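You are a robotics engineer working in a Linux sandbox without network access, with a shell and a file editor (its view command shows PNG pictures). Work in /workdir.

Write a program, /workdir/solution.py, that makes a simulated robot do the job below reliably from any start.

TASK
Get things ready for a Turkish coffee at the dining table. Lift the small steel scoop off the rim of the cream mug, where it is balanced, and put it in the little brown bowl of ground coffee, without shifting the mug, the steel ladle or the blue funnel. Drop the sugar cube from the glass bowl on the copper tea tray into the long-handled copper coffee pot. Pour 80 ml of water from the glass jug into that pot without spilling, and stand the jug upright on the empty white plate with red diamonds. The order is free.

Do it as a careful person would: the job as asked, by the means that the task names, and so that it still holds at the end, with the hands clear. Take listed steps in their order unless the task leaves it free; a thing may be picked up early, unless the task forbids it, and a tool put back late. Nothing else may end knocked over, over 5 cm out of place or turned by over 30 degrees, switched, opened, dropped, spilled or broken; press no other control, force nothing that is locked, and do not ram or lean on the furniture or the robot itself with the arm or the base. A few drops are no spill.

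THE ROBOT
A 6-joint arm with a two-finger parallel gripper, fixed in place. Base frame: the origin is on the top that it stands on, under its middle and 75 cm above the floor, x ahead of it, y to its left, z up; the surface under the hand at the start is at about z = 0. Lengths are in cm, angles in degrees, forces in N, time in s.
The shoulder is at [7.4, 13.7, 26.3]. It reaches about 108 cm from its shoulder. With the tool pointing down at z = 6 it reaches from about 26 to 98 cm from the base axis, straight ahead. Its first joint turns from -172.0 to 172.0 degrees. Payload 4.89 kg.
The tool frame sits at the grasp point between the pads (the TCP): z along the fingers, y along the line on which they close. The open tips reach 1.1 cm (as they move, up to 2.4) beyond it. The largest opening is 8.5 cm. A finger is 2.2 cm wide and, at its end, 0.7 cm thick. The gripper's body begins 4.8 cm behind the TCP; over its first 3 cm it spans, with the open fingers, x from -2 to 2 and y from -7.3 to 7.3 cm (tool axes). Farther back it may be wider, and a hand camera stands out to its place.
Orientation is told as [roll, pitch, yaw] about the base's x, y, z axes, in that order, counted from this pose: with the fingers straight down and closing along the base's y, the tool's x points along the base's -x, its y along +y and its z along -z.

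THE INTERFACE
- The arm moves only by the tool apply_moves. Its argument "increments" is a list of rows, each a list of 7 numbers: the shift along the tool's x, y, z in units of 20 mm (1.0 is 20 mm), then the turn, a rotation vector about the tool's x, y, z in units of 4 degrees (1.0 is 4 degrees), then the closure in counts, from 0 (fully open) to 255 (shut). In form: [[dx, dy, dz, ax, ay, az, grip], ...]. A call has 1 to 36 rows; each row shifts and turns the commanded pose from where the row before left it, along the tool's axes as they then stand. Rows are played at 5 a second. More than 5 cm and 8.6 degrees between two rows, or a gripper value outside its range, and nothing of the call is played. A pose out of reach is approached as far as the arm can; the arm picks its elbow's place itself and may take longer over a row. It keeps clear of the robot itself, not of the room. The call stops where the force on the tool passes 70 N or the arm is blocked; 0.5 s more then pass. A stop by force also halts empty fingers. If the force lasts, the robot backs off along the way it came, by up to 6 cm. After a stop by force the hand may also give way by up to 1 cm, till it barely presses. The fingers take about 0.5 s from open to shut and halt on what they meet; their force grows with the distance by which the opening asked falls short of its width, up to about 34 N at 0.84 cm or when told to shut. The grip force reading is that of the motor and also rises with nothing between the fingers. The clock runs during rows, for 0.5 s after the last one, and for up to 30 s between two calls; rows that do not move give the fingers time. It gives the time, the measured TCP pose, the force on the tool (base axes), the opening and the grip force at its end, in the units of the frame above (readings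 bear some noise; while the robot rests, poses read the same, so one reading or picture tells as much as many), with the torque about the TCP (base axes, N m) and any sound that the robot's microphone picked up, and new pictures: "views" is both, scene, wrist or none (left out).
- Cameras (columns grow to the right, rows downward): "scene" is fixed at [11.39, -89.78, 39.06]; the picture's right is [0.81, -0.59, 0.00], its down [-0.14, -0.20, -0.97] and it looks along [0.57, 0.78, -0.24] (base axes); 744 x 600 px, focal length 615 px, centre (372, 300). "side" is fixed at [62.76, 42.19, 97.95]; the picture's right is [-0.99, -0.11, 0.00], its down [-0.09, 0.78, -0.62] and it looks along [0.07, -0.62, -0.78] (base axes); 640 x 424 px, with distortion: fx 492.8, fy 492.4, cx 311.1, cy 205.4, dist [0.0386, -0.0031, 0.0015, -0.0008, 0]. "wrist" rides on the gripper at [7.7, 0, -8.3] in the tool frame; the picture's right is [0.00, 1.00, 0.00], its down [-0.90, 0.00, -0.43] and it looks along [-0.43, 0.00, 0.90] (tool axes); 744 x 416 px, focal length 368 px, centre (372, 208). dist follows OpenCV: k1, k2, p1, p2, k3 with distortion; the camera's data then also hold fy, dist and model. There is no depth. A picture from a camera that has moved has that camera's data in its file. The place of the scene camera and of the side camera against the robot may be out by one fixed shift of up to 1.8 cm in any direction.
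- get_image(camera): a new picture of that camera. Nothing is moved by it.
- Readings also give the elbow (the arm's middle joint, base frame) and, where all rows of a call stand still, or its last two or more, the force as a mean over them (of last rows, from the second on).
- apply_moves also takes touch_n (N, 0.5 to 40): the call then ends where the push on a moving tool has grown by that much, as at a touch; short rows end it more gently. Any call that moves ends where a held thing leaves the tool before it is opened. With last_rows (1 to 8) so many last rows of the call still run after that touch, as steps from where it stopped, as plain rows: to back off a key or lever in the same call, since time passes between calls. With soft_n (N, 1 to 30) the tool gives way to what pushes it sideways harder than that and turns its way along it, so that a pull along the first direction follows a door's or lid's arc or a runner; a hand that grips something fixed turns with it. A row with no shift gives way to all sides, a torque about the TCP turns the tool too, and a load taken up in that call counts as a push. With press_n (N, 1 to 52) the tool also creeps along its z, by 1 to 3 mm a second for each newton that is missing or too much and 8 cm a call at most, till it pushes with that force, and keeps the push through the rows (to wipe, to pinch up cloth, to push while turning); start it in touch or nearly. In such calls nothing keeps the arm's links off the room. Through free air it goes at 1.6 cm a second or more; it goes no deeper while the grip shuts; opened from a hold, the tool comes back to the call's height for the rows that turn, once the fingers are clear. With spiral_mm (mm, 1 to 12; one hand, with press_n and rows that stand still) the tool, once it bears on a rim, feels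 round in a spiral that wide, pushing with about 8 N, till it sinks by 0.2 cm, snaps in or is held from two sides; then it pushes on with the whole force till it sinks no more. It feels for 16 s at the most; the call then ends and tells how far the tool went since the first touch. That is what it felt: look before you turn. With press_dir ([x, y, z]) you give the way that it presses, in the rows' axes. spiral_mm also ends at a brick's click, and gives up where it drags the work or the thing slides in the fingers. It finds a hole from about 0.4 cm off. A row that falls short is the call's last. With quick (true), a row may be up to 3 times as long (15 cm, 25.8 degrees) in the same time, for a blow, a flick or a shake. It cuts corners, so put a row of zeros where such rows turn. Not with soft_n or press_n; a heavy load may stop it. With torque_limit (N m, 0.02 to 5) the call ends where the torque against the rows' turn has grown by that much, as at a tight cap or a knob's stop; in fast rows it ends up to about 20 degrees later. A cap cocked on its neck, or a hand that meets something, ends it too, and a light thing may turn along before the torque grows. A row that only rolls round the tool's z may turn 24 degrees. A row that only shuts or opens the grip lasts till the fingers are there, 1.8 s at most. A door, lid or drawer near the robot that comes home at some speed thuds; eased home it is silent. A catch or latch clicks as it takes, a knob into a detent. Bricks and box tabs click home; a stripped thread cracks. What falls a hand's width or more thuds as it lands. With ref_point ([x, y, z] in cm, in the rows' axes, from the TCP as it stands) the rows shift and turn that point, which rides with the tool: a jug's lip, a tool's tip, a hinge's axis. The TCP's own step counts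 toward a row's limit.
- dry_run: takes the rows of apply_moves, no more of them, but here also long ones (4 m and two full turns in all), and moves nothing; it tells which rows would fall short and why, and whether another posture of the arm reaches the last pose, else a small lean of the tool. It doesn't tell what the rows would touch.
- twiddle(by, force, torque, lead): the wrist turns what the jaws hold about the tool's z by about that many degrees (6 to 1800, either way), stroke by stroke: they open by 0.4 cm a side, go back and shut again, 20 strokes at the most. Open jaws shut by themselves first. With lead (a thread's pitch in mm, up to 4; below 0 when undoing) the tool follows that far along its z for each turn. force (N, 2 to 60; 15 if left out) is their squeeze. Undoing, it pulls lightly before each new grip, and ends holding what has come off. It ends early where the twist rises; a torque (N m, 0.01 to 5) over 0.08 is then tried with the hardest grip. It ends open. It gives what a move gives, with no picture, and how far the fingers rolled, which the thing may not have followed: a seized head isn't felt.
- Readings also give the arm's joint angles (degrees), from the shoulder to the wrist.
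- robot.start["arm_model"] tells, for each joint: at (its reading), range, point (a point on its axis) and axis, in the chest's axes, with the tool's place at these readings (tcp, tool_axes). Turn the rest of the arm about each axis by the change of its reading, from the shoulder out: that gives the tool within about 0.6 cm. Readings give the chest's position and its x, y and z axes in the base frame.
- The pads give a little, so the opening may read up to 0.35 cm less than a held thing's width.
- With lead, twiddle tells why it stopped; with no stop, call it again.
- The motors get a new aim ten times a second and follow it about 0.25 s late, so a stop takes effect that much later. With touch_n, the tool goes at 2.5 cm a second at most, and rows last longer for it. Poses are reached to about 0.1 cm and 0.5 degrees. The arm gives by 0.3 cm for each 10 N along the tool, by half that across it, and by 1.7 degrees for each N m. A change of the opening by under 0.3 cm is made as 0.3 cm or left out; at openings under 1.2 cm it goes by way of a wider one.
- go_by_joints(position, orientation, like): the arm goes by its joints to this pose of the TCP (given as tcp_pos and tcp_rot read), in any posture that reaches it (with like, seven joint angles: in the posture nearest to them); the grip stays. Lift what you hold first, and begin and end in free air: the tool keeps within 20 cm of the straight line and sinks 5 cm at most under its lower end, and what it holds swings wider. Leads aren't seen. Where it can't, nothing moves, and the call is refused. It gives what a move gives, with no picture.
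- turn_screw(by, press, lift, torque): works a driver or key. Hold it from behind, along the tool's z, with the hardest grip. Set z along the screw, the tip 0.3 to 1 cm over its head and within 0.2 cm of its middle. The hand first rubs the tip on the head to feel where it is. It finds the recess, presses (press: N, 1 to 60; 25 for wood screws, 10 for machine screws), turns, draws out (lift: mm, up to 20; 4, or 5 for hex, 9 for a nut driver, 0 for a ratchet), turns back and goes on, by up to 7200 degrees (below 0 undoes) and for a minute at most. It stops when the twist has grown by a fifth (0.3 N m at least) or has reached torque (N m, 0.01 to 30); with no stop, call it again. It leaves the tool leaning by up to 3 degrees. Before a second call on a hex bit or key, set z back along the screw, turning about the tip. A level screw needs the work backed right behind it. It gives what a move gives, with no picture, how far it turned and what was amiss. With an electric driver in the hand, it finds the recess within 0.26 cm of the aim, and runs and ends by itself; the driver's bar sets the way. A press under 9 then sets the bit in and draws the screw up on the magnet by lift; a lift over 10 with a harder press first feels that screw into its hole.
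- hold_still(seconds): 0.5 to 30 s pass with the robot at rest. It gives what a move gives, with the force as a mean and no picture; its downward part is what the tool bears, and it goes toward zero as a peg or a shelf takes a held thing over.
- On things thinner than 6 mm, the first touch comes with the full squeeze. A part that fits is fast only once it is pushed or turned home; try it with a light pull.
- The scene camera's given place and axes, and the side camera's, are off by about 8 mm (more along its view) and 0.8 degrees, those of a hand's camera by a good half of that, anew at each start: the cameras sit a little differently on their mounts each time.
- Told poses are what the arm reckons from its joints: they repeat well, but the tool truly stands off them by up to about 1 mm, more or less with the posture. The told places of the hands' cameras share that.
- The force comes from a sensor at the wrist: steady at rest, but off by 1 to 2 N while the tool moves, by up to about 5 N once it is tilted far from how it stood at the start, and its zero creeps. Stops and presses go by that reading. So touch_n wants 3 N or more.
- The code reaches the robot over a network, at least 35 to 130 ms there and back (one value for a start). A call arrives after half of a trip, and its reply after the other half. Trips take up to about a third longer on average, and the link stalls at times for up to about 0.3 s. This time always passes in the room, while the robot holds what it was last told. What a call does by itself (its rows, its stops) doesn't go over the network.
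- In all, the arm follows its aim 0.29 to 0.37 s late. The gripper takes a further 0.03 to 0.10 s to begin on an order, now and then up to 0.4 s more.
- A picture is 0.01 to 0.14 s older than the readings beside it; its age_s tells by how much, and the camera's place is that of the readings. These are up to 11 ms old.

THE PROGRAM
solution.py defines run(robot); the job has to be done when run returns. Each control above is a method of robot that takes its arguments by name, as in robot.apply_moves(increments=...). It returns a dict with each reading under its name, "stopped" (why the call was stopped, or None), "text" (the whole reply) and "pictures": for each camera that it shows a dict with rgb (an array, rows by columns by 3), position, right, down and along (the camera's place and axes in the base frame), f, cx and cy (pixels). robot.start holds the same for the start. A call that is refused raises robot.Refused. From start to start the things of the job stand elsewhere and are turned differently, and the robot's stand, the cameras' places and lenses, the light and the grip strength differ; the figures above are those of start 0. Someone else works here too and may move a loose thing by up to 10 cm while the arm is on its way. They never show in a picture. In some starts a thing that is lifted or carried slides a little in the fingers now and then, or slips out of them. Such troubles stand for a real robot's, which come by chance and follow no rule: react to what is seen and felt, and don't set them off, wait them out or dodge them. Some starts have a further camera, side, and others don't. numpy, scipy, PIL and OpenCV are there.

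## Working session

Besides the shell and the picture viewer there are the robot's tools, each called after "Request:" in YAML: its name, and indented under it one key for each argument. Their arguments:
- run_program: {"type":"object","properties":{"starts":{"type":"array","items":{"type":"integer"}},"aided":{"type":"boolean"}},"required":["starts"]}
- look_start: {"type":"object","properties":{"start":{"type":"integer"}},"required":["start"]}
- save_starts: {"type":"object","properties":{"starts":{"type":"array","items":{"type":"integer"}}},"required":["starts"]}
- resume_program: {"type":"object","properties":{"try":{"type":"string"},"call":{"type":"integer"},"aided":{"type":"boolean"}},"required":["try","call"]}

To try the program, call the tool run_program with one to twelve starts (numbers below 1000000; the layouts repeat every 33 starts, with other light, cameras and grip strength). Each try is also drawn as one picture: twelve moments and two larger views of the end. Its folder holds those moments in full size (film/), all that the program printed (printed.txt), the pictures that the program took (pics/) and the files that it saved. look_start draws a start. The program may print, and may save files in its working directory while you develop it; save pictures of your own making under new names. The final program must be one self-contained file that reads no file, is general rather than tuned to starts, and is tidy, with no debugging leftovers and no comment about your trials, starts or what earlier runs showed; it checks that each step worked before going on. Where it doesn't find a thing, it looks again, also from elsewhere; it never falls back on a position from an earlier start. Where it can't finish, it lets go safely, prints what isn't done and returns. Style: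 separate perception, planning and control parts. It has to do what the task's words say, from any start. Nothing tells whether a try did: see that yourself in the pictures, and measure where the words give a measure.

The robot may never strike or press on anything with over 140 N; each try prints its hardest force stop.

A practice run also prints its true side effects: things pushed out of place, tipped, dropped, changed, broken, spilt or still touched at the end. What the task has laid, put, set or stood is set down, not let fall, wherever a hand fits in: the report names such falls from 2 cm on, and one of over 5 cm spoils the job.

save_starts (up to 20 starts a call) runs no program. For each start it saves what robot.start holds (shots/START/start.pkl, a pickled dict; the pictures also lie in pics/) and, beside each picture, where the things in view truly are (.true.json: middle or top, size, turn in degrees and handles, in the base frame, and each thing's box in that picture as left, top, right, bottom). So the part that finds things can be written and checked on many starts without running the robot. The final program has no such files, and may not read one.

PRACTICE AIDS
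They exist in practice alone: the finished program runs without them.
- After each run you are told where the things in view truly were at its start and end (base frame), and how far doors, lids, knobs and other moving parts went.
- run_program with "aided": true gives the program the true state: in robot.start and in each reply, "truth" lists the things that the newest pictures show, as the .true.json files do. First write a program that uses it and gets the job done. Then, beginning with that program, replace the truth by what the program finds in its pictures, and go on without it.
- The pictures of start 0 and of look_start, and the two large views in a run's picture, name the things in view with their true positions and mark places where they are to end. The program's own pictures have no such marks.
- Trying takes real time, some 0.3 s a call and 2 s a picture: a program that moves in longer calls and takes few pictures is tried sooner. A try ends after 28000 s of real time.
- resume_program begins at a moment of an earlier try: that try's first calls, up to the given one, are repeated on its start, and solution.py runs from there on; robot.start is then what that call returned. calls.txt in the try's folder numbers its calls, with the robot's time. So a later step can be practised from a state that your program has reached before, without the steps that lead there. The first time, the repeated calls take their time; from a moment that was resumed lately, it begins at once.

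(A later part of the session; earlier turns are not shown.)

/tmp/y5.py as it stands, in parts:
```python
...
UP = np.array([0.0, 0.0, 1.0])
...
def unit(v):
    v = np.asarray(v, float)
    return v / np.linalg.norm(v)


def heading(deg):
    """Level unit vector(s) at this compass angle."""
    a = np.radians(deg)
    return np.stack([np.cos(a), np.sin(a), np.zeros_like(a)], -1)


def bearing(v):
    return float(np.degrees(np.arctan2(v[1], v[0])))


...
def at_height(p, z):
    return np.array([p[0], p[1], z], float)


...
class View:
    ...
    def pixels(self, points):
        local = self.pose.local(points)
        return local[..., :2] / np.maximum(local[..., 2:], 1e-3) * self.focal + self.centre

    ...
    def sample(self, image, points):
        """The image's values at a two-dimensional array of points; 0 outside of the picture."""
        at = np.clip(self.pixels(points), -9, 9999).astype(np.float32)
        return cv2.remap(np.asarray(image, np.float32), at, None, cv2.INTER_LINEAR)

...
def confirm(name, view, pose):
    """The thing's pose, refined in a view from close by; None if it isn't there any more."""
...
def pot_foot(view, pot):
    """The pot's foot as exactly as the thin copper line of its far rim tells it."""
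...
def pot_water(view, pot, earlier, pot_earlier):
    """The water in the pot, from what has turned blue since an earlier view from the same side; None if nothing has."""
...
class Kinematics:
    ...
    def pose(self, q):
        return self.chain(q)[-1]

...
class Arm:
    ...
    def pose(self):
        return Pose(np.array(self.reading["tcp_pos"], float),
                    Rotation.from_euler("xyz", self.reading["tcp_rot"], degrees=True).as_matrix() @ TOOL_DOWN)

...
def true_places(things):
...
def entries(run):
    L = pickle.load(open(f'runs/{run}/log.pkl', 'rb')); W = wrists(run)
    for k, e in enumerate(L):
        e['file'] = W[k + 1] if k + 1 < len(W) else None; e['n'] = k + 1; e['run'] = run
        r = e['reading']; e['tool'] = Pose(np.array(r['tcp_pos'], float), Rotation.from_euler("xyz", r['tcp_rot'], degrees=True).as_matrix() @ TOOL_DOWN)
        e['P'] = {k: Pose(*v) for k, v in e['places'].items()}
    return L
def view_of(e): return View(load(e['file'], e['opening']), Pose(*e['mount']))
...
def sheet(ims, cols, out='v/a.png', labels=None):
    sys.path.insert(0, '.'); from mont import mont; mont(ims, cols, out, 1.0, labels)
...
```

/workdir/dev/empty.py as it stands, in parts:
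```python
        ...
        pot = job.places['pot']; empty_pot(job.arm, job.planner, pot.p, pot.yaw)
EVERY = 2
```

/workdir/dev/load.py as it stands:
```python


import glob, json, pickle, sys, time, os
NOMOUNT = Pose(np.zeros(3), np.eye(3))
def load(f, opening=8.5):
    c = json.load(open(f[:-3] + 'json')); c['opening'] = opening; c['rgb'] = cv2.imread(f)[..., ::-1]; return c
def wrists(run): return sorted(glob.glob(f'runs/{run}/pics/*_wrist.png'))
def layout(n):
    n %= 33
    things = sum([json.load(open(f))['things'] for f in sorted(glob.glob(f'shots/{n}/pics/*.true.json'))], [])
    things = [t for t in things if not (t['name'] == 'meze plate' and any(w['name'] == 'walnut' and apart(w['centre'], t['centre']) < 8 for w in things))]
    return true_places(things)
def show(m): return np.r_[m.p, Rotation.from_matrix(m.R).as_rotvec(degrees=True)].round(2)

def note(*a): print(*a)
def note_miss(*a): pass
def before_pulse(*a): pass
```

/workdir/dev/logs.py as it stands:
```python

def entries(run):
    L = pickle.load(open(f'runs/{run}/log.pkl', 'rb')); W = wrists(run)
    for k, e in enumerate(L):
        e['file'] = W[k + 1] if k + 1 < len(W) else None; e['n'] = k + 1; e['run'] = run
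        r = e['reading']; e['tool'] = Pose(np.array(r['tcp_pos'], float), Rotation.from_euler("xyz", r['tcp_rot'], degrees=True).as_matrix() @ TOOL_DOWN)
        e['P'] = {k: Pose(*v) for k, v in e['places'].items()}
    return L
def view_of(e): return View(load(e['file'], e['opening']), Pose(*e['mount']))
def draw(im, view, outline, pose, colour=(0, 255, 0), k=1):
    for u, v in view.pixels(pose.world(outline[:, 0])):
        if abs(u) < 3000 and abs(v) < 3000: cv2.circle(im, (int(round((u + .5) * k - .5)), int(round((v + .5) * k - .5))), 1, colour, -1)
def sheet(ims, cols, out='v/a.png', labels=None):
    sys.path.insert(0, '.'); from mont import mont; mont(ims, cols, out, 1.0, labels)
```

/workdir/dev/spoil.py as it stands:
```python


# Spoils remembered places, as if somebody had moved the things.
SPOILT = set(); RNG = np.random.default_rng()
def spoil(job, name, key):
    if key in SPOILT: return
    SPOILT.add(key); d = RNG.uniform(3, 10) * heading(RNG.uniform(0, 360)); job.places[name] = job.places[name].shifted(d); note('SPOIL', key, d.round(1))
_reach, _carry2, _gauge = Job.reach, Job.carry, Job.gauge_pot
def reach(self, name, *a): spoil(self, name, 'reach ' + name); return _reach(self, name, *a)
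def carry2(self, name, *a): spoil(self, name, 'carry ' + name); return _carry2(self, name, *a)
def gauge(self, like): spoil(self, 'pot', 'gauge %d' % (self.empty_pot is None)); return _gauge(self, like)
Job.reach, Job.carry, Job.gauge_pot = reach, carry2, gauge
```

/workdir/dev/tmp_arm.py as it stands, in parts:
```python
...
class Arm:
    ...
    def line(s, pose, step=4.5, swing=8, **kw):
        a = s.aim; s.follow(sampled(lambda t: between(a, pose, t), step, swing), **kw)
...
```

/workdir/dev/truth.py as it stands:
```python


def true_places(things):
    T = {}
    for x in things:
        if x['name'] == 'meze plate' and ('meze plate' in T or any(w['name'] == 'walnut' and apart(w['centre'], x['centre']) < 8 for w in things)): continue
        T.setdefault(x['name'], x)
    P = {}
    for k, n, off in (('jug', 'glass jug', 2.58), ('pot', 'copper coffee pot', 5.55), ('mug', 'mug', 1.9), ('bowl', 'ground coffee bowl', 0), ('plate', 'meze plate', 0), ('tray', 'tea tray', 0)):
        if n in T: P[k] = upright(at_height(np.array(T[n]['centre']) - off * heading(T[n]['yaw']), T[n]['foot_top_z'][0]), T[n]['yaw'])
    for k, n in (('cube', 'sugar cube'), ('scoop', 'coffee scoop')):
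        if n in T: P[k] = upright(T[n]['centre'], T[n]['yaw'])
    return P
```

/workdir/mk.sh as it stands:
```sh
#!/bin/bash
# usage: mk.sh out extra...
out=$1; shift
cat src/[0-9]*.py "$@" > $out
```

```bash
cd /workdir; grep -H -E "MOVED|TROUBLE|miss|SOUND|found cube" runs/021_*/notes.txt | cut -c10-230; cat > /tmp/x5.py <<'EOF'
ims = []
for run in ('021_start9', '021_start27'):
    L = entries(run); k = [i for i, e in enumerate(L) if 'put_scoop' not in e['tag'] and e['hold'] and e['hold'][0] == 'scoop'][0]
    e = L[k + 2]; ims.append(cv2.imread(e['file'])[40:330, 200:600]); print([x for x in e['truth'] if x['name'] == 'coffee scoop'])
sheet(ims, 2)
L = entries('021_start9')
for e in L:
    j = [x['centre'] for x in e['truth'] if x['name'] == 'glass jug']
    if j and e['n'] < 45: print(e['n'], e['reading']['t'], e['tag'][-28:], j[0], end=' | ')
EOF
./mk.sh /tmp/y5.py dev/truth.py dev/load.py dev/logs.py /tmp/x5.py && python3 /tmp/y5.py
```

```text
start1/notes.txt:101 found cube [ 45.96 -39.56   1.99] 4 err [-0.14 -0.16  0.49] 0
start1/notes.txt:125 TROUBLE Trouble('the load has slipped in the fingers or out of them') [86.1, -33.89, 12.98] 1.24 [0.3, -0.1, -0.8]
start1/notes.txt:149 found cube [ 86.07 -34.01   0.93] 5 err [-0.13 -0.21  0.33] -2
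start1/notes.txt:217 miss 12.58 1.6 stopped in row 7: the force on the tool passed its limit at 80 N (the readings are from after the stop); the commanded pose is now the measured one [78.35, -16.07, 19.57] scoop/carry/st
start1/notes.txt:217 TROUBLE Trouble('stopped in row 7: the force on the tool passed its limit at 80 N (the readings are from after the stop); the commanded pose is now the measured one') [78.35, -16.07, 19.57] 1.04 [-3.2
start27/notes.txt:98 found cube [59.78 23.52  2.04] 49 err [ 0.08 -0.08  0.54] 0
start27/notes.txt:120 TROUBLE Trouble('the load has slipped in the fingers or out of them') [46.56, -2.24, 12.94] 1.21 [-0.3, -0.1, -0.8]
start27/notes.txt:141 found cube [46.41 -2.15  1.04] 51 err [ 0.01 -0.05  0.44] 0
start27/notes.txt:213 TROUBLE Trouble('the load has slipped in the fingers or out of them') [56.16, -29.3, 13.03] 0.0 [0.0, 0.6, -0.9]
start27/notes.txt:277 miss 0.53 0.3 None [108.93, 19.94, 20.7] /inspect/look/travel/move/move_rows/play
start27/notes.txt:340 TROUBLE Trouble('the scoop is nowhere to be seen') [37.51, -26.11, 21.52] 8.51 [-0.5, 0.7, 0.3]
start27/notes.txt:475 TROUBLE Trouble('the scoop is nowhere to be seen') [11.86, 37.59, 21.49] 8.51 [1.6, 0.6, -0.9]
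start9/notes.txt:108 found cube [ 46.14 -39.29   2.05] 4 err [0.04 0.11 0.55] 0
start9/notes.txt:131 TROUBLE Trouble('the load has slipped in the fingers or out of them') [70.65, -31.69, 13.0] 1.2 [0.3, -1.0, -0.7]
start9/notes.txt:131 MOVED glass jug ([69.8, -23.0, 8.5], 111.5) -> [67.7, -15.1, 8.5] tcp [70.65, -31.69, 13.0]
start9/notes.txt:152 found cube [ 70.64 -31.81   1.18] 4 err [0.04 0.09 0.58] -1
start9/notes.txt:236 TROUBLE Trouble('the load has slipped in the fingers or out of them') [92.63, -6.61, 13.02] 0.0 [0.1, -0.6, -0.1]
start9/notes.txt:351 TROUBLE Trouble('the scoop is nowhere to be seen') [79.32, 20.35, 21.72] 8.52 [0.6, -0.5, 0.2]
start9/notes.txt:455 TROUBLE Trouble('the scoop is nowhere to be seen') [79.18, 20.3, 21.58] 8.52 [0.1, -0.1, 0.5]
[{'name': 'coffee scoop', 'centre': [93.4, -10.7, 0.9], 'size': [13.0, 4.0, 1.7], 'yaw': 92.0, 'tilt': 61, 'foot_top_z': [-1.9, 3.7], 'handles': [[93.7, -7.2, 0.8]]}]
[{'name': 'coffee scoop', 'centre': [54.5, -25.2, 0.9], 'size': [13.0, 4.0, 1.7], 'yaw': -40.0, 'tilt': 61, 'foot_top_z': [-1.9, 3.7], 'handles': [[57.5, -27.1, 0.8]]}]
1 7.0 /look_round/calibrate/survey [69.8, -23.0, 8.5] | 2 9.6 /look_round/calibrate/survey [69.8, -23.0, 8.5] | 3 12.2 /look_round/calibrate/survey [69.8, -23.0, 8.5] | 4 14.8 /look_round/calibrate/survey [69.8, -23.0, 8.5] | 5 17.4 /look_round/calibrate/survey [69.8, -23.0, 8.5] | 6 24.4 ly/look_round/calibrate/look [69.8, -23.0, 8.5] | 7 33.4 ly/look_round/calibrate/look [69.8, -23.0, 8.5] | 8 42.3 ly/look_round/calibrate/look [69.8, -23.0, 8.5] | 9 59.7 round/find/find/inspect/look [69.8, -23.0, 8.5] | 10 63.9 round/find/find/inspect/look [69.8, -23.0, 8.5] | 11 74.2 round/find/find/inspect/look [69.8, -23.0, 8.5] | 12 77.0 round/find/find/inspect/look [69.8, -23.0, 8.5] | 13 86.7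 round/find/find/inspect/look [69.8, -23.0, 8.5] | 14 92.3 tened/find/find/inspect/look [69.8, -23.0, 8.5] | 15 94.8 tened/find/find/inspect/look [69.8, -23.0, 8.5] | 16 99.2 _cube/find/find/inspect/look [69.8, -23.0, 8.5] | 17 101.8 _cube/find/find/inspect/look [69.8, -23.0, 8.5] | 18 104.4 _cube/find/find/inspect/look [69.8, -23.0, 8.5] | 19 107.8 _cube/find/find/inspect/look [69.8, -23.0, 8.5] | 20 111.5 e/only/drop_cube/reach/sight [69.8, -23.0, 8.5] | 21 130.6 s_main/_run_code/only/let_go [67.7, -15.1, 8.5] | 22 138.8 tened/find/find/inspect/look [67.7, -15.1, 8.5] | 23 141.5 tened/find/find/inspect/look [67.7, -15.1, 8.5] | 24 145.6 _cube/find/find/inspect/look [67.7, -15.1, 8.5] | 25 149.0 _cube/find/find/inspect/look [67.7, -15.1, 8.5] | 26 152.0 _cube/find/find/inspect/look [67.7, -15.1, 8.5] | 27 162.2 e/only/drop_cube/reach/sight [67.7, -15.1, 8.5] | 28 173.0 /drop_cube/carry/carry/sight [67.7, -15.1, 8.5] | 29 186.2 tened/find/find/inspect/look [67.7, -15.1, 8.5] | 30 188.8 tened/find/find/inspect/look [67.7, -15.1, 8.5] | 31 193.3 scoop/find/find/inspect/look [67.7, -15.1, 8.5] | 32 197.7 scoop/find/find/inspect/look [67.7, -15.1, 8.5] | 33 202.1 scoop/find/find/inspect/look [67.7, -15.1, 8.5] | 34 218.1 e/only/put_scoop/reach/sight [67.7, -15.1, 8.5] | 35 236.2 s_main/_run_code/only/let_go [67.7, -15.1, 8.5] | 36 244.7 scoop/find/find/inspect/look [67.7, -15.1, 8.5] | 37 247.0 scoop/find/find/inspect/look [67.7, -15.1, 8.5] | 38 255.5 scoop/find/find/leads/survey [67.7, -15.1, 8.5] | 39 258.1 scoop/find/find/leads/survey [67.7, -15.1, 8.5] | 40 260.8 scoop/find/find/leads/survey [67.7, -15.1, 8.5] | 41 263.6 scoop/find/find/leads/survey [67.7, -15.1, 8.5] | 42 266.2 scoop/find/find/leads/survey [67.7, -15.1, 8.5] | 43 275.6 scoop/find/find/inspect/look [67.7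, -15.1, 8.5] | 44 281.2 scoop/find/find/inspect/look [67.7, -15.1, 8.5] | 
```

View /workdir/v/a.png

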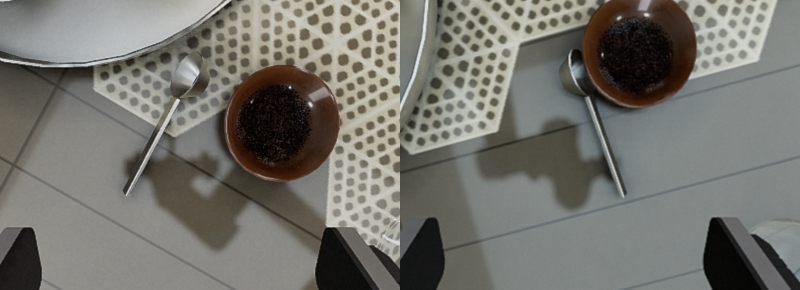

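```bash
cd /workdir; ./mk.sh solution.py dev/truth.py dev/log.py dev/spoil.py dev/empty.py; sed -i 's/^EVERY = 2/EVERY = 1/' solution.py
```

```text
(no output)
```

Request:
run_program:
  starts: [22,24,25,26,28,30]
  aided: true

```text
start 22: the program ran to its end; ended at 629 s after 348 calls; force stops 0; side effects: cezve tipped; spilled 83 ml or g; cezve was pushed out of place; cezve is still touched; something was spilt; picture: runs/022_start22/film.png
truly, at the start (base frame, cm): ladle middle [111.0, -27.0, 4.8], turned 90.0 degrees; funnel middle [122.0, -26.0, 6.7], turned 90.0 degrees; mug middle [101.0, -27.8, 5.2], turned -90.0 degrees; coffee scoop middle [101.0, -24.3, 9.9], turned 90.0 degrees; ground coffee bowl middle [74.4, -31.2, 1.5], turned 85.0 degrees; sugar cube middle [46.1, -39.4, 1.5], turned 4.0 degrees; copper coffee pot middle [71.5, -43.0, 5.3], turned 180.0 degrees; glass jug middle [66.9, 7.9, 8.5], turned 20.0 degrees; meze plate middle [43.0, -0.2, 1.3], turned -6.0 degrees; coffee mill crank middle [23.5, -31.0, 19.3], turned to -0.0 degrees (shut 0.0, open 360.0); tea glass middle [41.0, -26.0, 5.6], turned 0.0 degrees; hand coffee mill middle [23.5, -25.0, 8.5], turned 180.0 degrees; tea glass middle [53.0, -26.0, 5.6], turned 0.0 degrees; coffee cup middle [23.5, -23.5, 3.8], turned 90.0 degrees; tea saucer middle [41.0, -26.0, 1.5], turned 0.0 degrees; tea spoon middle [38.5, -36.1, 0.6], turned 90.0 degrees
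truly, at the end (base frame, cm): ladle middle [111.0, -27.0, 4.8], turned 90.0 degrees; funnel middle [122.0, -26.0, 6.7], turned 90.0 degrees; mug middle [101.0, -27.8, 5.2], turned -90.0 degrees; coffee scoop middle [73.2, -28.0, 2.5], turned 104.0 degrees; ground coffee bowl middle [74.4, -31.2, 1.5], turned 85.0 degrees; sugar cube middle [69.4, -37.8, 0.6], turned 62.0 degrees; copper coffee pot middle [40.0, 38.5, 44.2], turned -114.0 degrees; glass jug middle [44.5, -2.1, 9.5], turned -54.0 degrees; meze plate middle [43.0, -0.2, 1.3], turned -6.0 degrees
truly, parts that move: coffee mill crank turns from 0 (shut) to 360 (open) degrees: -0 at the start, -0 to -0 on the way, -0 at the end; nutcracker lever turns from 0 (shut) to 60 (open) degrees: -0 at the start, -0 to -0 on the way, -0 at the end
Trouble: the jug is no longer where it was
Trouble: the jug has slid too far in the fingers to pour from it
Trouble: the cube is no longer where it was
Trouble: the load has slipped in the fingers or out of them
Trouble: the cube is nowhere to be seen
Trouble: the sugar cube is out of reach
Trouble: the sugar cube is out of reach
Trouble: the sugar cube is out of reach
Trouble: the sugar cube is out of reach
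Trouble: a pose is out of reach
Not done: drop the sugar cube into the pot (the sugar cube is out of reach)
emptied 0.0 [45. 40. 42.] 0.63

start 24: the program ran to its end; ended at 555 s after 264 calls; force stops 0; side effects: cezve tipped; sugar cube on the floor; spilled 91 ml or g; cezve was pushed out of place; cezve is still touched; something was spilt; picture: runs/022_start24/film.png
truly, at the start (base frame, cm): ladle middle [111.0, -27.0, 4.8], turned 90.0 degrees; funnel middle [122.0, -26.0, 6.7], turned 90.0 degrees; mug middle [101.0, -27.8, 5.2], turned -90.0 degrees; coffee scoop middle [101.0, -24.3, 9.9], turned 90.0 degrees; ground coffee bowl middle [85.9, -19.5, 1.5], turned -19.0 degrees; sugar cube middle [46.1, -39.4, 1.5], turned 4.0 degrees; copper coffee pot middle [71.5, -43.0, 5.3], turned 180.0 degrees; glass jug middle [75.6, -0.5, 8.5], turned -180.0 degrees; meze plate middle [43.6, 1.8, 1.3], turned 116.0 degrees; coffee mill crank middle [23.5, -31.0, 19.3], turned to -0.0 degrees (shut 0.0, open 360.0); tea glass middle [53.0, -26.0, 5.6], turned 0.0 degrees; tea glass middle [41.0, -26.0, 5.6], turned 0.0 degrees; sugar bowl middle [47.0, -38.5, 2.0], turned 0.0 degrees; tea spoon middle [55.5, -36.1, 0.6], turned 90.0 degrees; tea tray middle [47.0, -32.0, 1.0], turned 0.0 degrees; tea saucer middle [53.0, -26.0, 1.5], turned 0.0 degrees
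truly, at the end (base frame, cm): ladle middle [111.0, -27.0, 4.8], turned 90.0 degrees; funnel middle [122.0, -26.0, 6.7], turned 90.0 degrees; mug middle [101.0, -27.8, 5.2], turned -90.0 degrees; coffee scoop middle [84.0, -16.9, 2.5], turned 116.0 degrees; ground coffee bowl middle [85.9, -19.5, 1.5], turned -19.0 degrees; sugar cube middle [40.8, 54.2, -74.4], turned -155.0 degrees; copper coffee pot middle [40.8, 38.1, 43.9], turned -112.0 degrees; glass jug middle [45.1, -0.7, 9.5], turned -54.0 degrees; meze plate middle [43.6, 1.8, 1.3], turned 116.0 degrees
truly, parts that move: coffee mill crank turns from 0 (shut) to 360 (open) degrees: -0 at the start, -0 to -0 on the way, -0 at the end; nutcracker lever turns from 0 (shut) to 60 (open) degrees: -0 at the start, -0 to -0 on the way, -0 at the end
Trouble: the jug is no longer where it was
Trouble: the cube is no longer where it was
Trouble: the scoop is no longer where it was
All done, with 80 ml in the pot.
emptied 0.0 [45. 40. 42.] 1.02

start 25: the program ran to its end; ended at 604 s after 291 calls; force stops 0; side effects: cezve tipped; sugar cube on the floor; spilled 90 ml or g; cezve was pushed out of place; cezve is still touched; something was spilt; picture: runs/022_start25/film.png
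truly, at the start (base frame, cm): ladle middle [111.0, -27.0, 4.8], turned 90.0 degrees; funnel middle [122.0, -26.0, 6.7], turned 90.0 degrees; mug middle [101.0, -27.8, 5.2], turned -90.0 degrees; coffee scoop middle [101.0, -24.3, 9.9], turned 90.0 degrees; ground coffee bowl middle [73.2, -25.5, 1.5], turned -57.0 degrees; sugar cube middle [46.1, -39.4, 1.5], turned 4.0 degrees; copper coffee pot middle [71.5, -43.0, 5.3], turned 180.0 degrees; glass jug middle [82.2, 4.9, 8.5], turned 98.0 degrees; meze plate middle [58.3, 2.4, 1.3], turned -106.0 degrees; tea glass middle [53.0, -26.0, 5.6], turned 0.0 degrees; tea glass middle [41.0, -26.0, 5.6], turned 0.0 degrees; tea saucer middle [53.0, -26.0, 1.5], turned 0.0 degrees; tea saucer middle [41.0, -26.0, 1.5], turned 0.0 degrees; coffee mill crank middle [23.5, -31.0, 19.3], turned to -0.0 degrees (shut 0.0, open 360.0)
truly, at the end (base frame, cm): ladle middle [111.0, -27.0, 4.8], turned 90.0 degrees; funnel middle [122.0, -26.0, 6.7], turned 90.0 degrees; mug middle [101.0, -27.8, 5.2], turned -90.0 degrees; coffee scoop middle [72.5, -28.8, 2.5], turned -106.0 degrees; ground coffee bowl middle [73.2, -25.5, 1.5], turned -57.0 degrees; sugar cube middle [65.8, 21.5, -74.4], turned -13.0 degrees; copper coffee pot middle [40.6, 38.2, 43.9], turned -113.0 degrees; glass jug middle [60.2, 0.5, 9.7], turned -54.0 degrees; meze plate middle [58.3, 2.4, 1.3], turned -107.0 degrees
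truly, parts that move: coffee mill crank turns from 0 (shut) to 360 (open) degrees: -0 at the start, -0 to -0 on the way, -0 at the end; nutcracker lever turns from 0 (shut) to 60 (open) degrees: -0 at the start, -0 to 4.7 on the way, -0 at the end
Trouble: the jug is no longer where it was
Trouble: the jug has slid too far in the fingers to pour from it
Trouble: the cube is no longer where it was
Trouble: the load has slipped in the fingers or out of them
Trouble: the scoop is no longer where it was
All done, with 87 ml in the pot.
emptied 0.0 [45. 40. 42.] 1.0

start 26: the program ran to its end; ended at 494 s after 244 calls; force stops 0; side effects: cezve tipped; sugar cube on the floor; spilled 96 ml or g; cezve was pushed out of place; cezve is still touched; something was spilt; picture: runs/022_start26/film.png
truly, at the start (base frame, cm): ladle middle [111.0, -27.0, 4.8], turned 90.0 degrees; funnel middle [122.0, -26.0, 6.7], turned 90.0 degrees; mug middle [101.0, -27.8, 5.2], turned -90.0 degrees; coffee scoop middle [101.0, -24.3, 9.9], turned 90.0 degrees; ground coffee bowl middle [85.8, -24.0, 1.5], turned -111.0 degrees; sugar cube middle [46.1, -39.4, 1.5], turned 4.0 degrees; copper coffee pot middle [71.5, -43.0, 5.3], turned 180.0 degrees; glass jug middle [70.3, -9.9, 8.5], turned 1.0 degrees; meze plate middle [41.0, -4.1, 1.3], turned 97.0 degrees
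truly, at the end (base frame, cm): ladle middle [111.0, -27.0, 4.8], turned 90.0 degrees; funnel middle [122.0, -26.0, 6.7], turned 90.0 degrees; mug middle [101.0, -27.8, 5.2], turned -90.0 degrees; coffee scoop middle [83.9, -21.1, 2.5], turned 115.0 degrees; ground coffee bowl middle [85.8, -24.0, 1.5], turned -111.0 degrees; sugar cube middle [60.5, 16.3, -74.4], turned 77.0 degrees; copper coffee pot middle [41.0, 38.2, 44.1], turned -109.0 degrees; glass jug middle [42.4, -6.2, 9.5], turned -55.0 degrees; meze plate middle [41.0, -4.1, 1.3], turned 97.0 degrees
truly, parts that move: coffee mill crank turns from 0 (shut) to 360 (open) degrees: -0 at the start, -0 to -0 on the way, -0 at the end
Trouble: the jug is no longer where it was
Trouble: the cube is no longer where it was
Trouble: the scoop is no longer where it was
All done, with 83 ml in the pot.
emptied 0.0 [45. 40. 42.] 1.08

start 28: the program ran to its end; ended at 493 s after 246 calls; force stops 0; side effects: cezve tipped; sugar cube on the floor; spilled 85 ml or g; cezve was pushed out of place; cezve is still touched; something was spilt; picture: runs/022_start28/film.png
truly, at the start (base frame, cm): ladle middle [111.0, -27.0, 4.8], turned 90.0 degrees; funnel middle [122.0, -26.0, 6.7], turned 90.0 degrees; mug middle [101.0, -27.8, 5.2], turned -90.0 degrees; coffee scoop middle [101.0, -24.3, 9.9], turned 90.0 degrees; ground coffee bowl middle [73.5, -26.0, 1.5], turned -39.0 degrees; sugar cube middle [46.1, -39.4, 1.5], turned 4.0 degrees; copper coffee pot middle [71.5, -43.0, 5.3], turned 180.0 degrees; glass jug middle [75.5, -5.4, 8.5], turned 105.0 degrees; meze plate middle [49.1, -5.1, 1.3], turned -80.0 degrees; coffee mill crank middle [23.5, -31.0, 19.3], turned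 to -0.0 degrees (shut 0.0, open 360.0); tea glass middle [53.0, -26.0, 5.6], turned 0.0 degrees; tea glass middle [41.0, -26.0, 5.6], turned 0.0 degrees; tea saucer middle [53.0, -26.0, 1.5], turned 0.0 degrees; tea saucer middle [41.0, -26.0, 1.5], turned 0.0 degrees; tea tray middle [47.0, -32.0, 1.0], turned 0.0 degrees; hand coffee mill middle [23.5, -25.0, 8.5], turned 180.0 degrees
truly, at the end (base frame, cm): ladle middle [111.0, -27.0, 4.8], turned 90.0 degrees; funnel middle [122.0, -26.0, 6.7], turned 90.0 degrees; mug middle [101.0, -27.8, 5.2], turned -90.0 degrees; coffee scoop middle [72.9, -29.4, 2.5], turned -108.0 degrees; ground coffee bowl middle [73.5, -26.0, 1.5], turned -39.0 degrees; sugar cube middle [58.1, 35.8, -74.4], turned 80.0 degrees; copper coffee pot middle [40.9, 38.2, 44.2], turned -110.0 degrees; glass jug middle [50.5, -7.2, 9.5], turned -55.0 degrees; meze plate middle [49.1, -5.1, 1.3], turned -81.0 degrees
truly, parts that move: coffee mill crank turns from 0 (shut) to 360 (open) degrees: -0 at the start, -0 to -0 on the way, -0 at the end
Trouble: the jug is no longer where it was
Trouble: the cube is no longer where it was
Trouble: the load has slipped in the fingers or out of them
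Trouble: the scoop is no longer where it was
All done, with 81 ml in the pot.
emptied 0.0 [45. 40. 42.] 1.04

start 30: the program ran to its end; ended at 488 s after 239 calls; force stops 0; side effects: cezve tipped; sugar cube on the floor; spilled 86 ml or g; cezve was pushed out of place; cezve is still touched; something was spilt; picture: runs/022_start30/film.png
truly, at the start (base frame, cm): ladle middle [111.0, -27.0, 4.8], turned 90.0 degrees; funnel middle [122.0, -26.0, 6.7], turned 90.0 degrees; mug middle [101.0, -27.8, 5.2], turned -90.0 degrees; coffee scoop middle [101.0, -24.3, 9.9], turned 90.0 degrees; ground coffee bowl middle [78.2, -24.8, 1.5], turned -99.0 degrees; sugar cube middle [46.1, -39.4, 1.5], turned 4.0 degrees; copper coffee pot middle [71.5, -43.0, 5.3], turned 180.0 degrees; glass jug middle [80.9, -2.8, 8.5], turned -51.0 degrees; meze plate middle [50.2, 1.3, 1.3], turned -25.0 degrees; tea glass middle [53.0, -26.0, 5.6], turned 0.0 degrees; tea glass middle [41.0, -26.0, 5.6], turned 0.0 degrees; tea saucer middle [53.0, -26.0, 1.5], turned 0.0 degrees; tea saucer middle [41.0, -26.0, 1.5], turned 0.0 degrees; coffee mill crank middle [23.5, -31.0, 19.3], turned to -0.0 degrees (shut 0.0, open 360.0)
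truly, at the end (base frame, cm): ladle middle [111.0, -27.0, 4.8], turned 90.0 degrees; funnel middle [122.0, -26.0, 6.7], turned 90.0 degrees; mug middle [101.0, -27.8, 5.2], turned -90.0 degrees; coffee scoop middle [77.1, -21.5, 2.5], turned 102.0 degrees; ground coffee bowl middle [78.2, -24.8, 1.5], turned -99.0 degrees; sugar cube middle [55.2, 36.2, -74.2], turned 87.0 degrees; copper coffee pot middle [40.8, 38.2, 44.0], turned -111.0 degrees; glass jug middle [51.5, -0.8, 9.5], turned -54.0 degrees; meze plate middle [50.2, 1.3, 1.3], turned -25.0 degrees
truly, parts that move: coffee mill crank turns from 0 (shut) to 360 (open) degrees: -0 at the start, -0 to -0 on the way, -0 at the end
Trouble: the jug is no longer where it was
Trouble: the cube is no longer where it was
Trouble: the scoop is no longer where it was
All done, with 86 ml in the pot.
emptied 0.0 [45. 40. 42.] 1.04
```

```bash
cd /workdir; for s in 22 24 25 26 28 30; do echo == $s; grep -E "POURED|line|SPOIL gauge|level" runs/022_start$s/notes.txt | cut -c1-80 | tr '\n' ';' | sed 's/tilts[^;]*;/\n/g'; done; for s in 22 25 28; do echo == $s; grep -B14 -m1 -A3 "TROUBLE.*load has" runs/022_start$s/notes.txt | cut -c1-200; done
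```

```text
== 22
78 line [7.373 0.216];78 line [7.177 0.158];78 level 7.275 onset 64.68;112 SPOIL gauge 1 [-4.4  2.3  0. ];140 SPOIL gauge 0 [-3.9 -1.5  0. ];145 line [1.455 0.155];145 POURED 59.0 of 49.6 onset 64.68 -> was 64.09 
164 line [1.673 0.155];164 POURED 10.4 of 21.0 onset 66.52 -> was 67.85 
223 line [1.72  0.165];242 line [1.853 0.155];242 POURED 6.4 of 8.3 onset 68.28 -> was 68.66 
== 24
84 line [7.866 0.214];84 line [7.985 0.161];84 level 7.926 onset 62.47;113 SPOIL gauge 1 [-7.9  3.   0. ];144 SPOIL gauge 0 [-6.6 -2.7  0. ];150 line [1.384 0.175];150 POURED 55.6 of 49.6 onset 62.47 -> was 62.09 
169 line [1.657 0.197];169 POURED 13.0 of 24.4 onset 64.38 -> was 65.59 
188 line [1.903 0.172];188 POURED 11.7 of 11.3 onset 66.13 -> was 66.07 
== 25
75 line [6.785 0.237];75 line [6.788 0.186];75 level 6.786 onset 66.35;104 SPOIL gauge 1 [ 2.2 -2.2  0. ];163 SPOIL gauge 0 [9.3 1.2 0. ];190 line [3.775 0.033];210 line [1.235 0.171];210 POURED 48.5 of 49.6 onset 66.35 -> was 66.42 
230 line [1.75  0.199];230 POURED 24.6 of 31.5 onset 68.41 -> was 69.05 
248 line [2.032 0.181];248 POURED 13.5 of 6.9 onset 70.06 -> was 68.97 
== 26
81 line [6.883 0.168];81 line [6.994 0.189];81 level 6.939 onset 65.83;116 SPOIL gauge 1 [-6.3  5.5  0. ];141 SPOIL gauge 0 [6.6 4.2 0. ];145 line [1.051 0.178];145 POURED 39.7 of 49.6 onset 65.83 -> was 66.49 
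164 line [1.666 0.231];164 POURED 29.4 of 40.3 onset 68.12 -> was 68.94 
183 line [1.952 0.179];183 POURED 13.7 of 10.9 onset 70.15 -> was 69.74 
== 28
76 line [7.515 0.135];76 line [7.536 0.18 ];76 level 7.525 onset 63.83;104 SPOIL gauge 1 [-2.7  3.5  0. ];129 SPOIL gauge 0 [5.1 7.5 0. ];140 line [1.52  0.165];140 POURED 62.1 of 49.6 onset 63.83 -> was 63.04 
159 line [1.818 0.161];159 POURED 14.2 of 17.9 onset 65.6 -> was 66.05 
178 line [1.911 0.169];178 POURED 4.4 of 3.7 onset 66.64 -> was 66.44 
== 30
91 line [7.382 0.19 ];91 line [7.359 0.183];91 level 7.371 onset 64.36;130 SPOIL gauge 1 [ 7.6 -5.3  0. ];156 SPOIL gauge 0 [8.9 4.5 0. ];160 line [1.333 0.153];160 POURED 53.2 of 49.6 onset 64.36 -> was 64.13 
179 line [1.751 0.136];179 POURED 20.0 of 26.8 onset 66.32 -> was 66.99 
197 line [2.024 0.16 ];197 POURED 13.0 of 6.8 onset 67.81 -> was 66.77 
== 22
315 pic 55 un_code/drop_cube/sweetened/find/find/inspect/look 8.47
315 found pot [ 76.95 -43.13   0.  ] 179 err [-0.1  -0.13  0.  ] -1
315 cube in pot False
319 pic 56 as_main/_run_code/drop_cube/find/find/inspect/look 8.47
319 found tray [ 46.77 -32.13   0.  ] 0 err [-0.23 -0.13  0.  ] 0
321 pic 57 as_main/_run_code/drop_cube/find/find/inspect/look 8.47
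324 pic 58 as_main/_run_code/drop_cube/find/find/inspect/look 8.47
324 found cube [ 45.99 -39.53   1.89] 5 err [-0.11 -0.13  0.39] 1
326 pic 59 dule_as_main/_run_code/drop_cube/reach/reach/sight 2.96
326 confirm cube 0.79 [ 0.01 -0.03  0.  ]
334 SPOIL carry pot [0.1 3.3 0. ]
334 width 1.11 [73.14, -40.99, 18.63] 337.6
338 miss 4.18 3.2 stopped in row 14: the held thing left the tool; the commanded pose is now the measured one [73.14, -40.99, 18.63] 2/carry/sight/travel/move/move_rows/play
338 SOUND ['heard: thud']
338 TROUBLE Trouble('the load has slipped in the fingers or out of them') [73.14, -40.99, 18.63] 1.11 [0.0, 0.4, -0.1]
338 pic 60 _run_module_as_main/_run_code/let_go 1.11
338    true in tool [-1.91 -4.57 18.02] tilt 180 F [0.0, 0.4, -0.1]
344 pic 61 un_code/drop_cube/sweetened/find/find/inspect/look 8.51
== 25
369    true in tool [-0.39 -0.05  2.43] tilt 25 F [0.5, 0.2, -1.1]
372 pic 67 code/drop_cube/carry2/carry/find/find/leads/survey 1.6
372    true in tool [-0.43 -0.02  2.51] tilt 25 F [1.3, 1.0, -1.0]
380 pic 68 code/drop_cube/carry2/carry/find/find/inspect/look 1.6
380    true in tool [-0.4   0.01  2.53] tilt 30 F [-1.2, -0.4, -0.8]
389 pic 69 code/drop_cube/carry2/carry/find/find/inspect/look 1.6
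389    true in tool [-0.37 -0.03  2.48] tilt 30 F [-2.4, -0.8, 0.0]
391 pic 70 code/drop_cube/carry2/carry/find/find/inspect/look 1.6
391    true in tool [-0.37 -0.01  2.56] tilt 30 F [-1.7, -0.5, -0.1]
399 pic 71 code/drop_cube/carry2/carry/find/find/inspect/look 1.6
399    true in tool [-0.39 -0.01  2.8 ] tilt 30 F [1.9, 1.1, -1.7]
399 width 1.04 [28.9, -56.04, 48.33] 404.1
404 miss 11.05 9.6 stopped in row 22: the held thing left the tool; the commanded pose is now the measured one [28.9, -56.04, 48.33] /leads/survey/travel/move/move_rows/play
404 SOUND ['heard: thud']
404 TROUBLE Trouble('the load has slipped in the fingers or out of them') [28.9, -56.04, 48.33] 1.04 [1.7, 0.9, -1.4]
404 pic 72 _run_module_as_main/_run_code/let_go 1.04
404    true in tool [-10.63  -7.8   47.06] tilt 0 F [1.7, 0.9, -1.4]
413 pic 73 un_code/drop_cube/sweetened/find/find/inspect/look 8.52
== 28
251 found pot [ 77.05 -43.03   0.  ] 179 err [-0.   -0.03  0.  ] -1
251 cube in pot False
256 pic 49 as_main/_run_code/drop_cube/find/find/inspect/look 8.52
256 found tray [ 46.85 -32.08   0.  ] 0 err [-0.15 -0.08  0.  ] 0
260 pic 50 as_main/_run_code/drop_cube/find/find/inspect/look 8.52
262 pic 51 as_main/_run_code/drop_cube/find/find/inspect/look 8.52
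264 pic 52 as_main/_run_code/drop_cube/find/find/inspect/look 8.52
264 found cube [ 46.13 -39.44   2.  ] 4 err [ 0.03 -0.04  0.5 ] 0
269 pic 53 dule_as_main/_run_code/drop_cube/reach/reach/sight 2.96
269 confirm cube 0.75 [ 0.06 -0.02  0.  ]
277 SPOIL carry pot [ 3.3 -6.   0. ]
277 width 1.16 [58.93, -47.25, 18.78] 279.1
279 miss 21.58 35.9 stopped in row 10: the held thing left the tool; the commanded pose is now the measured one [58.93, -47.25, 18.78] 2/carry/sight/travel/move/move_rows/play
279 SOUND ['heard: thud']
279 TROUBLE Trouble('the load has slipped in the fingers or out of them') [58.93, -47.25, 18.78] 1.16 [0.1, 0.5, 0.9]
279 pic 54 _run_module_as_main/_run_code/let_go 1.16
279    true in tool [-2.08  2.88 18.19] tilt 0 F [0.1, 0.5, 0.9]
287 pic 55 un_code/drop_cube/sweetened/find/find/inspect/look 8.52
```

```bash
cd /workdir; for d in runs/019_* runs/02[012]_*; do echo $d $(grep -E "confirm cube" $d/notes.txt | wc -l) $(grep -A1 -E "pic.*(drop_cube/carry|cube/carry2)" $d/notes.txt | grep "true in" | head -1 | cut -c1-60) slides $(grep -E "^[0-9]+ slide" $d/notes.txt | tail -1); done; grep -B12 -A3 "drop_cube/carry2/carry/sight" runs/022_start28/notes.txt | cut -c1-150 | tail -12; sed -n '/^1[3-5][0-9] /p' runs/022_start28/calls.txt | awk '{printf "%s:%s:%s ", $1,$2,substr($4,1,3)}'; grep "true in" runs/022_start25/notes.txt | sed -n '/^3[3-6]/p' | cut -c1-60
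```

```text
runs/019_start10 1 249 true in tool [-0.19 0.04 2.62] tilt 1 F [0.5, 0.0, slides 192 slide 0.44 1.44 lean 1.0
runs/019_start15 1 221 true in tool [-0.17 0. 2.41] tilt 1 F [-0.6, -0.1 slides 164 slide 0.31 3.44 lean -1.1
runs/019_start17 1 235 true in tool [-0.08 0.06 2.5 ] tilt 0 F [-0.6, 0.5, slides 179 slide 0.47 1.27 lean -0.6
runs/019_start18 1 236 true in tool [0.02 0.03 2.32] tilt 0 F [-0.7, -0.2, 0 slides 177 slide 0.32 2.57 lean -1.2
runs/019_start19 1 234 true in tool [-0.02 -0.03 2.57] tilt 1 F [-0.7, -0.7 slides 177 slide 0.34 2.17 lean -0.8
runs/019_start20 1 240 true in tool [ 0.09 -0.04 2.39] tilt 1 F [0.2, 0.4, slides 183 slide 0.25 1.58 lean -1.1
runs/019_start21 1 256 true in tool [-0.08 0. 2.45] tilt 1 F [0.8, 0.8, slides 197 slide 0.27 1.83 lean 0.4
runs/019_start38 1 224 true in tool [ 0.09 -0.06 2.69] tilt 0 F [-0.6, -0.2 slides 169 slide 0.29 2.66 lean 0.8
runs/019_start40 1 250 true in tool [-0.03 0. 2.54] tilt 1 F [-0.3, 0.2, slides 187 slide 0.23 2.77 lean -2.7
runs/019_start56 1 247 true in tool [0.14 0.01 2.39] tilt 1 F [0.0, 1.2, 0.7 slides 189 slide 0.34 2.46 lean -1.7
runs/019_start62 1 432 true in tool [0.26 0. 2.43] tilt 1 F [-0.1, -0.3, 0 slides 369 slide 0.41 0.09 lean 0.1
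runs/019_start8 1 362 true in tool [-0.34 0.03 2.43] tilt 0 F [0.2, 0.7, slides 302 slide 0.24 2.37 lean -0.1
runs/020_start23 1 slides
runs/020_start29 1 slides
runs/020_start4 1 slides
runs/020_start9 1 slides
runs/021_start1 2 162 true in tool [ 0.19 -0.02 2.03] tilt 1 F [-0.9, -0.6 slides
runs/021_start27 2 158 true in tool [0.03 0.02 2. ] tilt 0 F [0.4, -0.6, -0 slides
runs/021_start9 2 173 true in tool [-0.16 0.01 1.96] tilt 1 F [0.0, 0.4, slides
runs/022_start22 2 slides 261 slide [2.35 6.2 ]
runs/022_start24 2 289 true in tool [-0.25 0.05 2.49] tilt 1 F [-0.3, 0.1, slides 208 slide [0. 0.]
runs/022_start25 3 347 true in tool [-0.29 -0.02 2.4 ] tilt 0 F [0.2, 0.4, slides 270 slide [1.6 2.14]
runs/022_start26 2 288 true in tool [ 0.02 -0.03 2.45] tilt 1 F [-0.9, -0.5 slides 211 slide [0.13 0.16]
runs/022_start28 3 340 true in tool [-0.12 -0.1 1.9 ] tilt 1 F [0.2, -0.3, slides 198 slide [0.78 1.02]
runs/022_start30 2 296 true in tool [0. 0.03 2.37] tilt 1 F [-0.4, 0.8, 0. slides 217 slide [-0.05 -0.07]
312 cube in pot False
316 pic 63 as_main/_run_code/drop_cube/find/find/inspect/look 8.52
316 found tray [ 46.91 -32.17   0.  ] 0 err [-0.09 -0.17  0.  ] 0
319 pic 64 as_main/_run_code/drop_cube/find/find/inspect/look 8.52
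322 pic 65 as_main/_run_code/drop_cube/find/find/inspect/look 8.52
322 found cube [ 58.04 -50.67   1.14] 29 err [0.04 0.03 0.54] 1
329 pic 66 dule_as_main/_run_code/drop_cube/reach/reach/sight 2.89
329 confirm cube 0.72 [-0.14 -0.01  0.  ]
340 pic 67 ule_as_main/_run_code/drop_cube/carry2/carry/sight 1.6
340    true in tool [-0.12 -0.1   1.9 ] tilt 1 F [0.2, -0.3, 0.8]
340 confirm pot 0.62 [ 0.08 -0.02  0.  ]
352 pic 68 un_code/drop_cube/sweetened/find/find/inspect/look 8.52
130:259.8:app 131:259.8:get 132:262.0:app 133:262.1:get 134:264.5:app 135:264.5:get 136:268.6:app 137:268.7:get 138:270.2:app 139:272.2:app 140:273.1:app 141:274.6:app 142:276.6:app 143:279.1:app 144:279.1:get 145:279.2:get 146:280.8:app 147:282.1:app 148:283.8:app 149:286.6:app 150:286.6:get 151:294.0:app 152:294.1:get 153:296.5:app 154:296.6:get 155:299.0:app 156:299.0:get 157:301.4:app 158:301.5:get 159:304.0:app 347    true in tool [-0.29 -0.02  2.4 ] tilt 0 F [0.2, 0.4, 
350    true in tool [-0.32 -0.02  2.31] tilt 31 F [-0.3, 0.0
360    true in tool [-0.35 -0.    2.43] tilt 26 F [-1.0, -0.
363    true in tool [-0.38 -0.04  2.37] tilt 26 F [-1.0, -0.
366    true in tool [-0.33 -0.05  2.36] tilt 26 F [-0.5, 0.2
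369    true in tool [-0.39 -0.05  2.43] tilt 25 F [0.5, 0.2,
```

```bash
cd /workdir; cat > dev/gset.py <<'EOF'

TRUE = {'019_start10': 75, '019_start19': 67, '019_start20': 75, '019_start21': 73, '019_start38': 78, '019_start40': 70, '022_start22': 83, '022_start24': 91, '022_start25': 90, '022_start26': 96, '022_start28': 85, '022_start30': 86}
def peeks(run):
    """The last peek of each gauging."""
    L = entries(run); return L, [e for k, e in enumerate(L) if 'peek' in e['tag'] and 'pour_water' in e['tag'] + 'pour_water' * ('gauge' in e['tag']) and 'peek' not in L[k + 1]['tag']]
EOF
cat > /tmp/x5.py <<'EOF'
ims = []
for run, ml in TRUE.items():
    L, P = peeks(run); a, b = P[0], P[-1]; va, vb = view_of(a), view_of(b); T = true_places(b['truth'])['pot']
    pa, pb = (confirm('pot', v, T) or T for v in (va, vb)); fa, fb = pot_foot(va, pa), pot_foot(vb, pb)
    d = unit(at_height(fb - vb.pose.p, 0)); far = fb + 3.9 * d + 1.7 * UP; u = vb.pixels(far)
    print(run, ml, len(P), 'gauge', round(pot_water(vb, pb, va, pa) - ml, 1), 'foot-true', round((fb - T.p) @ d, 2), round((fa - T.p) @ d, 2), 'outline', round((pb.p - T.p) @ d, 2), 'px', u.round(), 'slant', round(np.degrees(np.arccos(-unit(far - vb.pose.p)[2]))), 'dist', round(np.linalg.norm(far - vb.pose.p)), 'f', round(vb.focal), 'side', round(bearing(d)), 'moved', round(np.linalg.norm(va.pose.p - vb.pose.p), 1), 'hmount', (vb.pose.p - vb.told.p).round(1))
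    c = vb.pixels(fb + 6 * UP); im = cv2.getRectSubPix(cv2.imread(b['file']), (110, 110), tuple(map(float, c))); ims.append(cv2.resize(im, None, fx=2.4, fy=2.4, interpolation=cv2.INTER_CUBIC))
sheet(ims, 4, labels=[f'{r[-7:]} {m}' for r, m in TRUE.items()])
EOF
./mk.sh /tmp/y5.py dev/truth.py dev/load.py dev/logs.py dev/gset.py /tmp/x5.py && python3 /tmp/y5.py
```

```text
019_start10 75 4 gauge -0.4 foot-true 0.12 0.1 outline 0.01 px [523. 180.] slant 31 dist 38 f 368 side 15 moved 0.1 hmount [-0.2 -0.1 -0. ]
019_start19 67 3 gauge 3.9 foot-true -0.16 -0.16 outline -0.15 px [527. 186.] slant 32 dist 38 f 368 side 11 moved 0.7 hmount [-0.6  0.5 -0.1]
019_start20 75 3 gauge 2.0 foot-true -0.13 -0.17 outline -0.11 px [251. 203.] slant 31 dist 39 f 368 side -73 moved 0.4 hmount [-0.5  0.3  0.7]
019_start21 73 4 gauge 0.3 foot-true -0.01 -0.0 outline -0.02 px [526. 177.] slant 31 dist 38 f 368 side 14 moved 0.1 hmount [-0.1  0.1  0.2]
019_start38 78 3 gauge -4.4 foot-true -0.22 -0.21 outline -0.3 px [527. 177.] slant 30 dist 38 f 368 side 14 moved 0.7 hmount [ 0.7  0.2 -0. ]
019_start40 70 3 gauge 0.3 foot-true -0.1 -0.09 outline -0.19 px [527. 179.] slant 30 dist 39 f 368 side 14 moved 1.0 hmount [ 0.2  0.2 -0.2]
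022_start22 83 5 gauge -4.6 foot-true -0.17 -0.14 outline -0.28 px [527. 180.] slant 31 dist 39 f 368 side 13 moved 0.8 hmount [-0.1  0.4 -0.1]
022_start24 91 4 gauge -10.4 foot-true -0.04 -0.03 outline -0.04 px [524. 178.] slant 31 dist 38 f 368 side 13 moved 0.3 hmount [-0.4  0.2  0.3]
022_start25 90 5 gauge -3.3 foot-true 0.08 0.1 outline -0.02 px [566. 155.] slant 31 dist 39 f 368 side 18 moved 1.3 hmount [-0.1 -0.5 -0.2]
022_start26 96 4 gauge -13.0 foot-true -0.02 0.01 outline -0.1 px [543. 146.] slant 30 dist 39 f 368 side 13 moved 0.3 hmount [-0.   0.2  0.8]
022_start28 85 4 gauge -4.1 foot-true -0.09 -0.06 outline -0.14 px [565. 146.] slant 30 dist 39 f 368 side 18 moved 1.5 hmount [ 0.6 -0.2 -0. ]
022_start30 86 4 gauge 0.3 foot-true -0.01 0.01 outline -0.12 px [530. 176.] slant 31 dist 38 f 368 side 16 moved 0.3 hmount [ 0.1 -0.3 -0.2]
```

View /workdir/v/a.png

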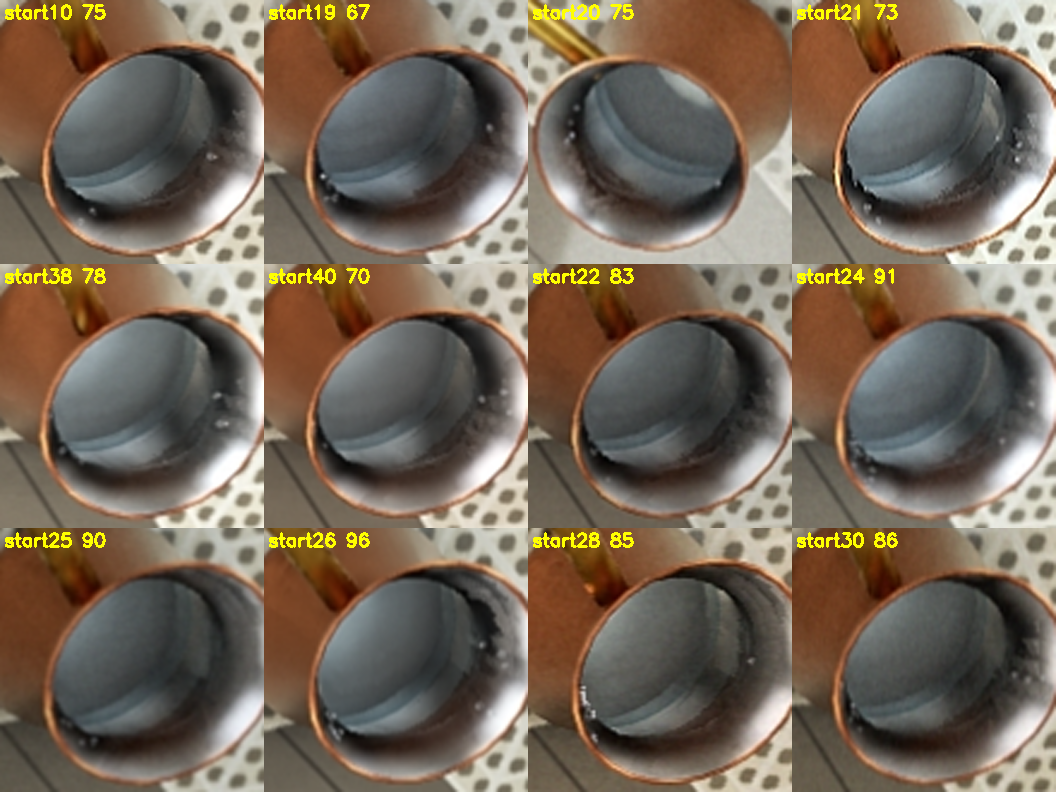

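```bash
cd /workdir; cat > /tmp/x5.py <<'EOF'
ims = []; plot = np.full((520, 1060, 3), 255, np.uint8); heights = np.arange(-1.5, 4.5, 0.02); S = {}
for k, (run, ml) in enumerate(sorted(TRUE.items(), key=lambda i: i[1])):
    L, P = peeks(run); vs = [view_of(e) for e in P]; T = true_places(P[-1]['truth'])['pot']; va, vb = vs[0], vs[-1]
    pa, pb = (confirm('pot', v, T) or T for v in (va, vb)); fa, fb = pot_foot(va, pa), pot_foot(vb, pb)
    def wall(v, f, im):
        ang = bearing(f - v.pose.p) + np.linspace(-70, 70, 141)
        return v.sample(im, f + 3.9 * heading(ang) + heights[:, None, None] * UP)
    A, B = wall(va, fa, va.warmth), wall(vb, fb, vb.warmth); LA, LB = wall(va, fa, va.light), wall(vb, fb, vb.light)
    S[run] = ml, wall(va, fa, va.logs), wall(vb, fb, vb.logs)
    ims.append(cv2.cvtColor(np.clip(np.vstack([(B - A + .3) * 600, (LB - LA + .35) * 500])[::-2], 0, 255).astype(np.uint8), cv2.COLOR_GRAY2BGR))
    col = tuple(int(c) for c in cv2.applyColorMap(np.uint8([[(ml - 65) * 8]]), cv2.COLORMAP_JET)[0, 0])
    for y0, sc, prof in ((40, 900, (B - A)[:, 30:-30].mean(1)), (330, 500, (LB - LA)[:, 30:-30].mean(1))):
        cv2.polylines(plot, [np.c_[(heights + 1.5) * 175, y0 - (prof - prof[-60:-30].mean()) * sc].astype(np.int32)], False, col, 1, cv2.LINE_AA)
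for h in range(-1, 5): cv2.line(plot, (int((h + 1.5) * 175), 0), (int((h + 1.5) * 175), 520), (200, 200, 200))
pickle.dump(S, open('/tmp/walls.pkl', 'wb'))
row = cv2.resize(np.hstack(ims), (1060, 300)); cv2.imwrite('v/a.png', np.vstack([row, plot]))
EOF
./mk.sh /tmp/y5.py dev/truth.py dev/load.py dev/logs.py dev/gset.py /tmp/x5.py && python3 /tmp/y5.py
```

```text
(no output)
```

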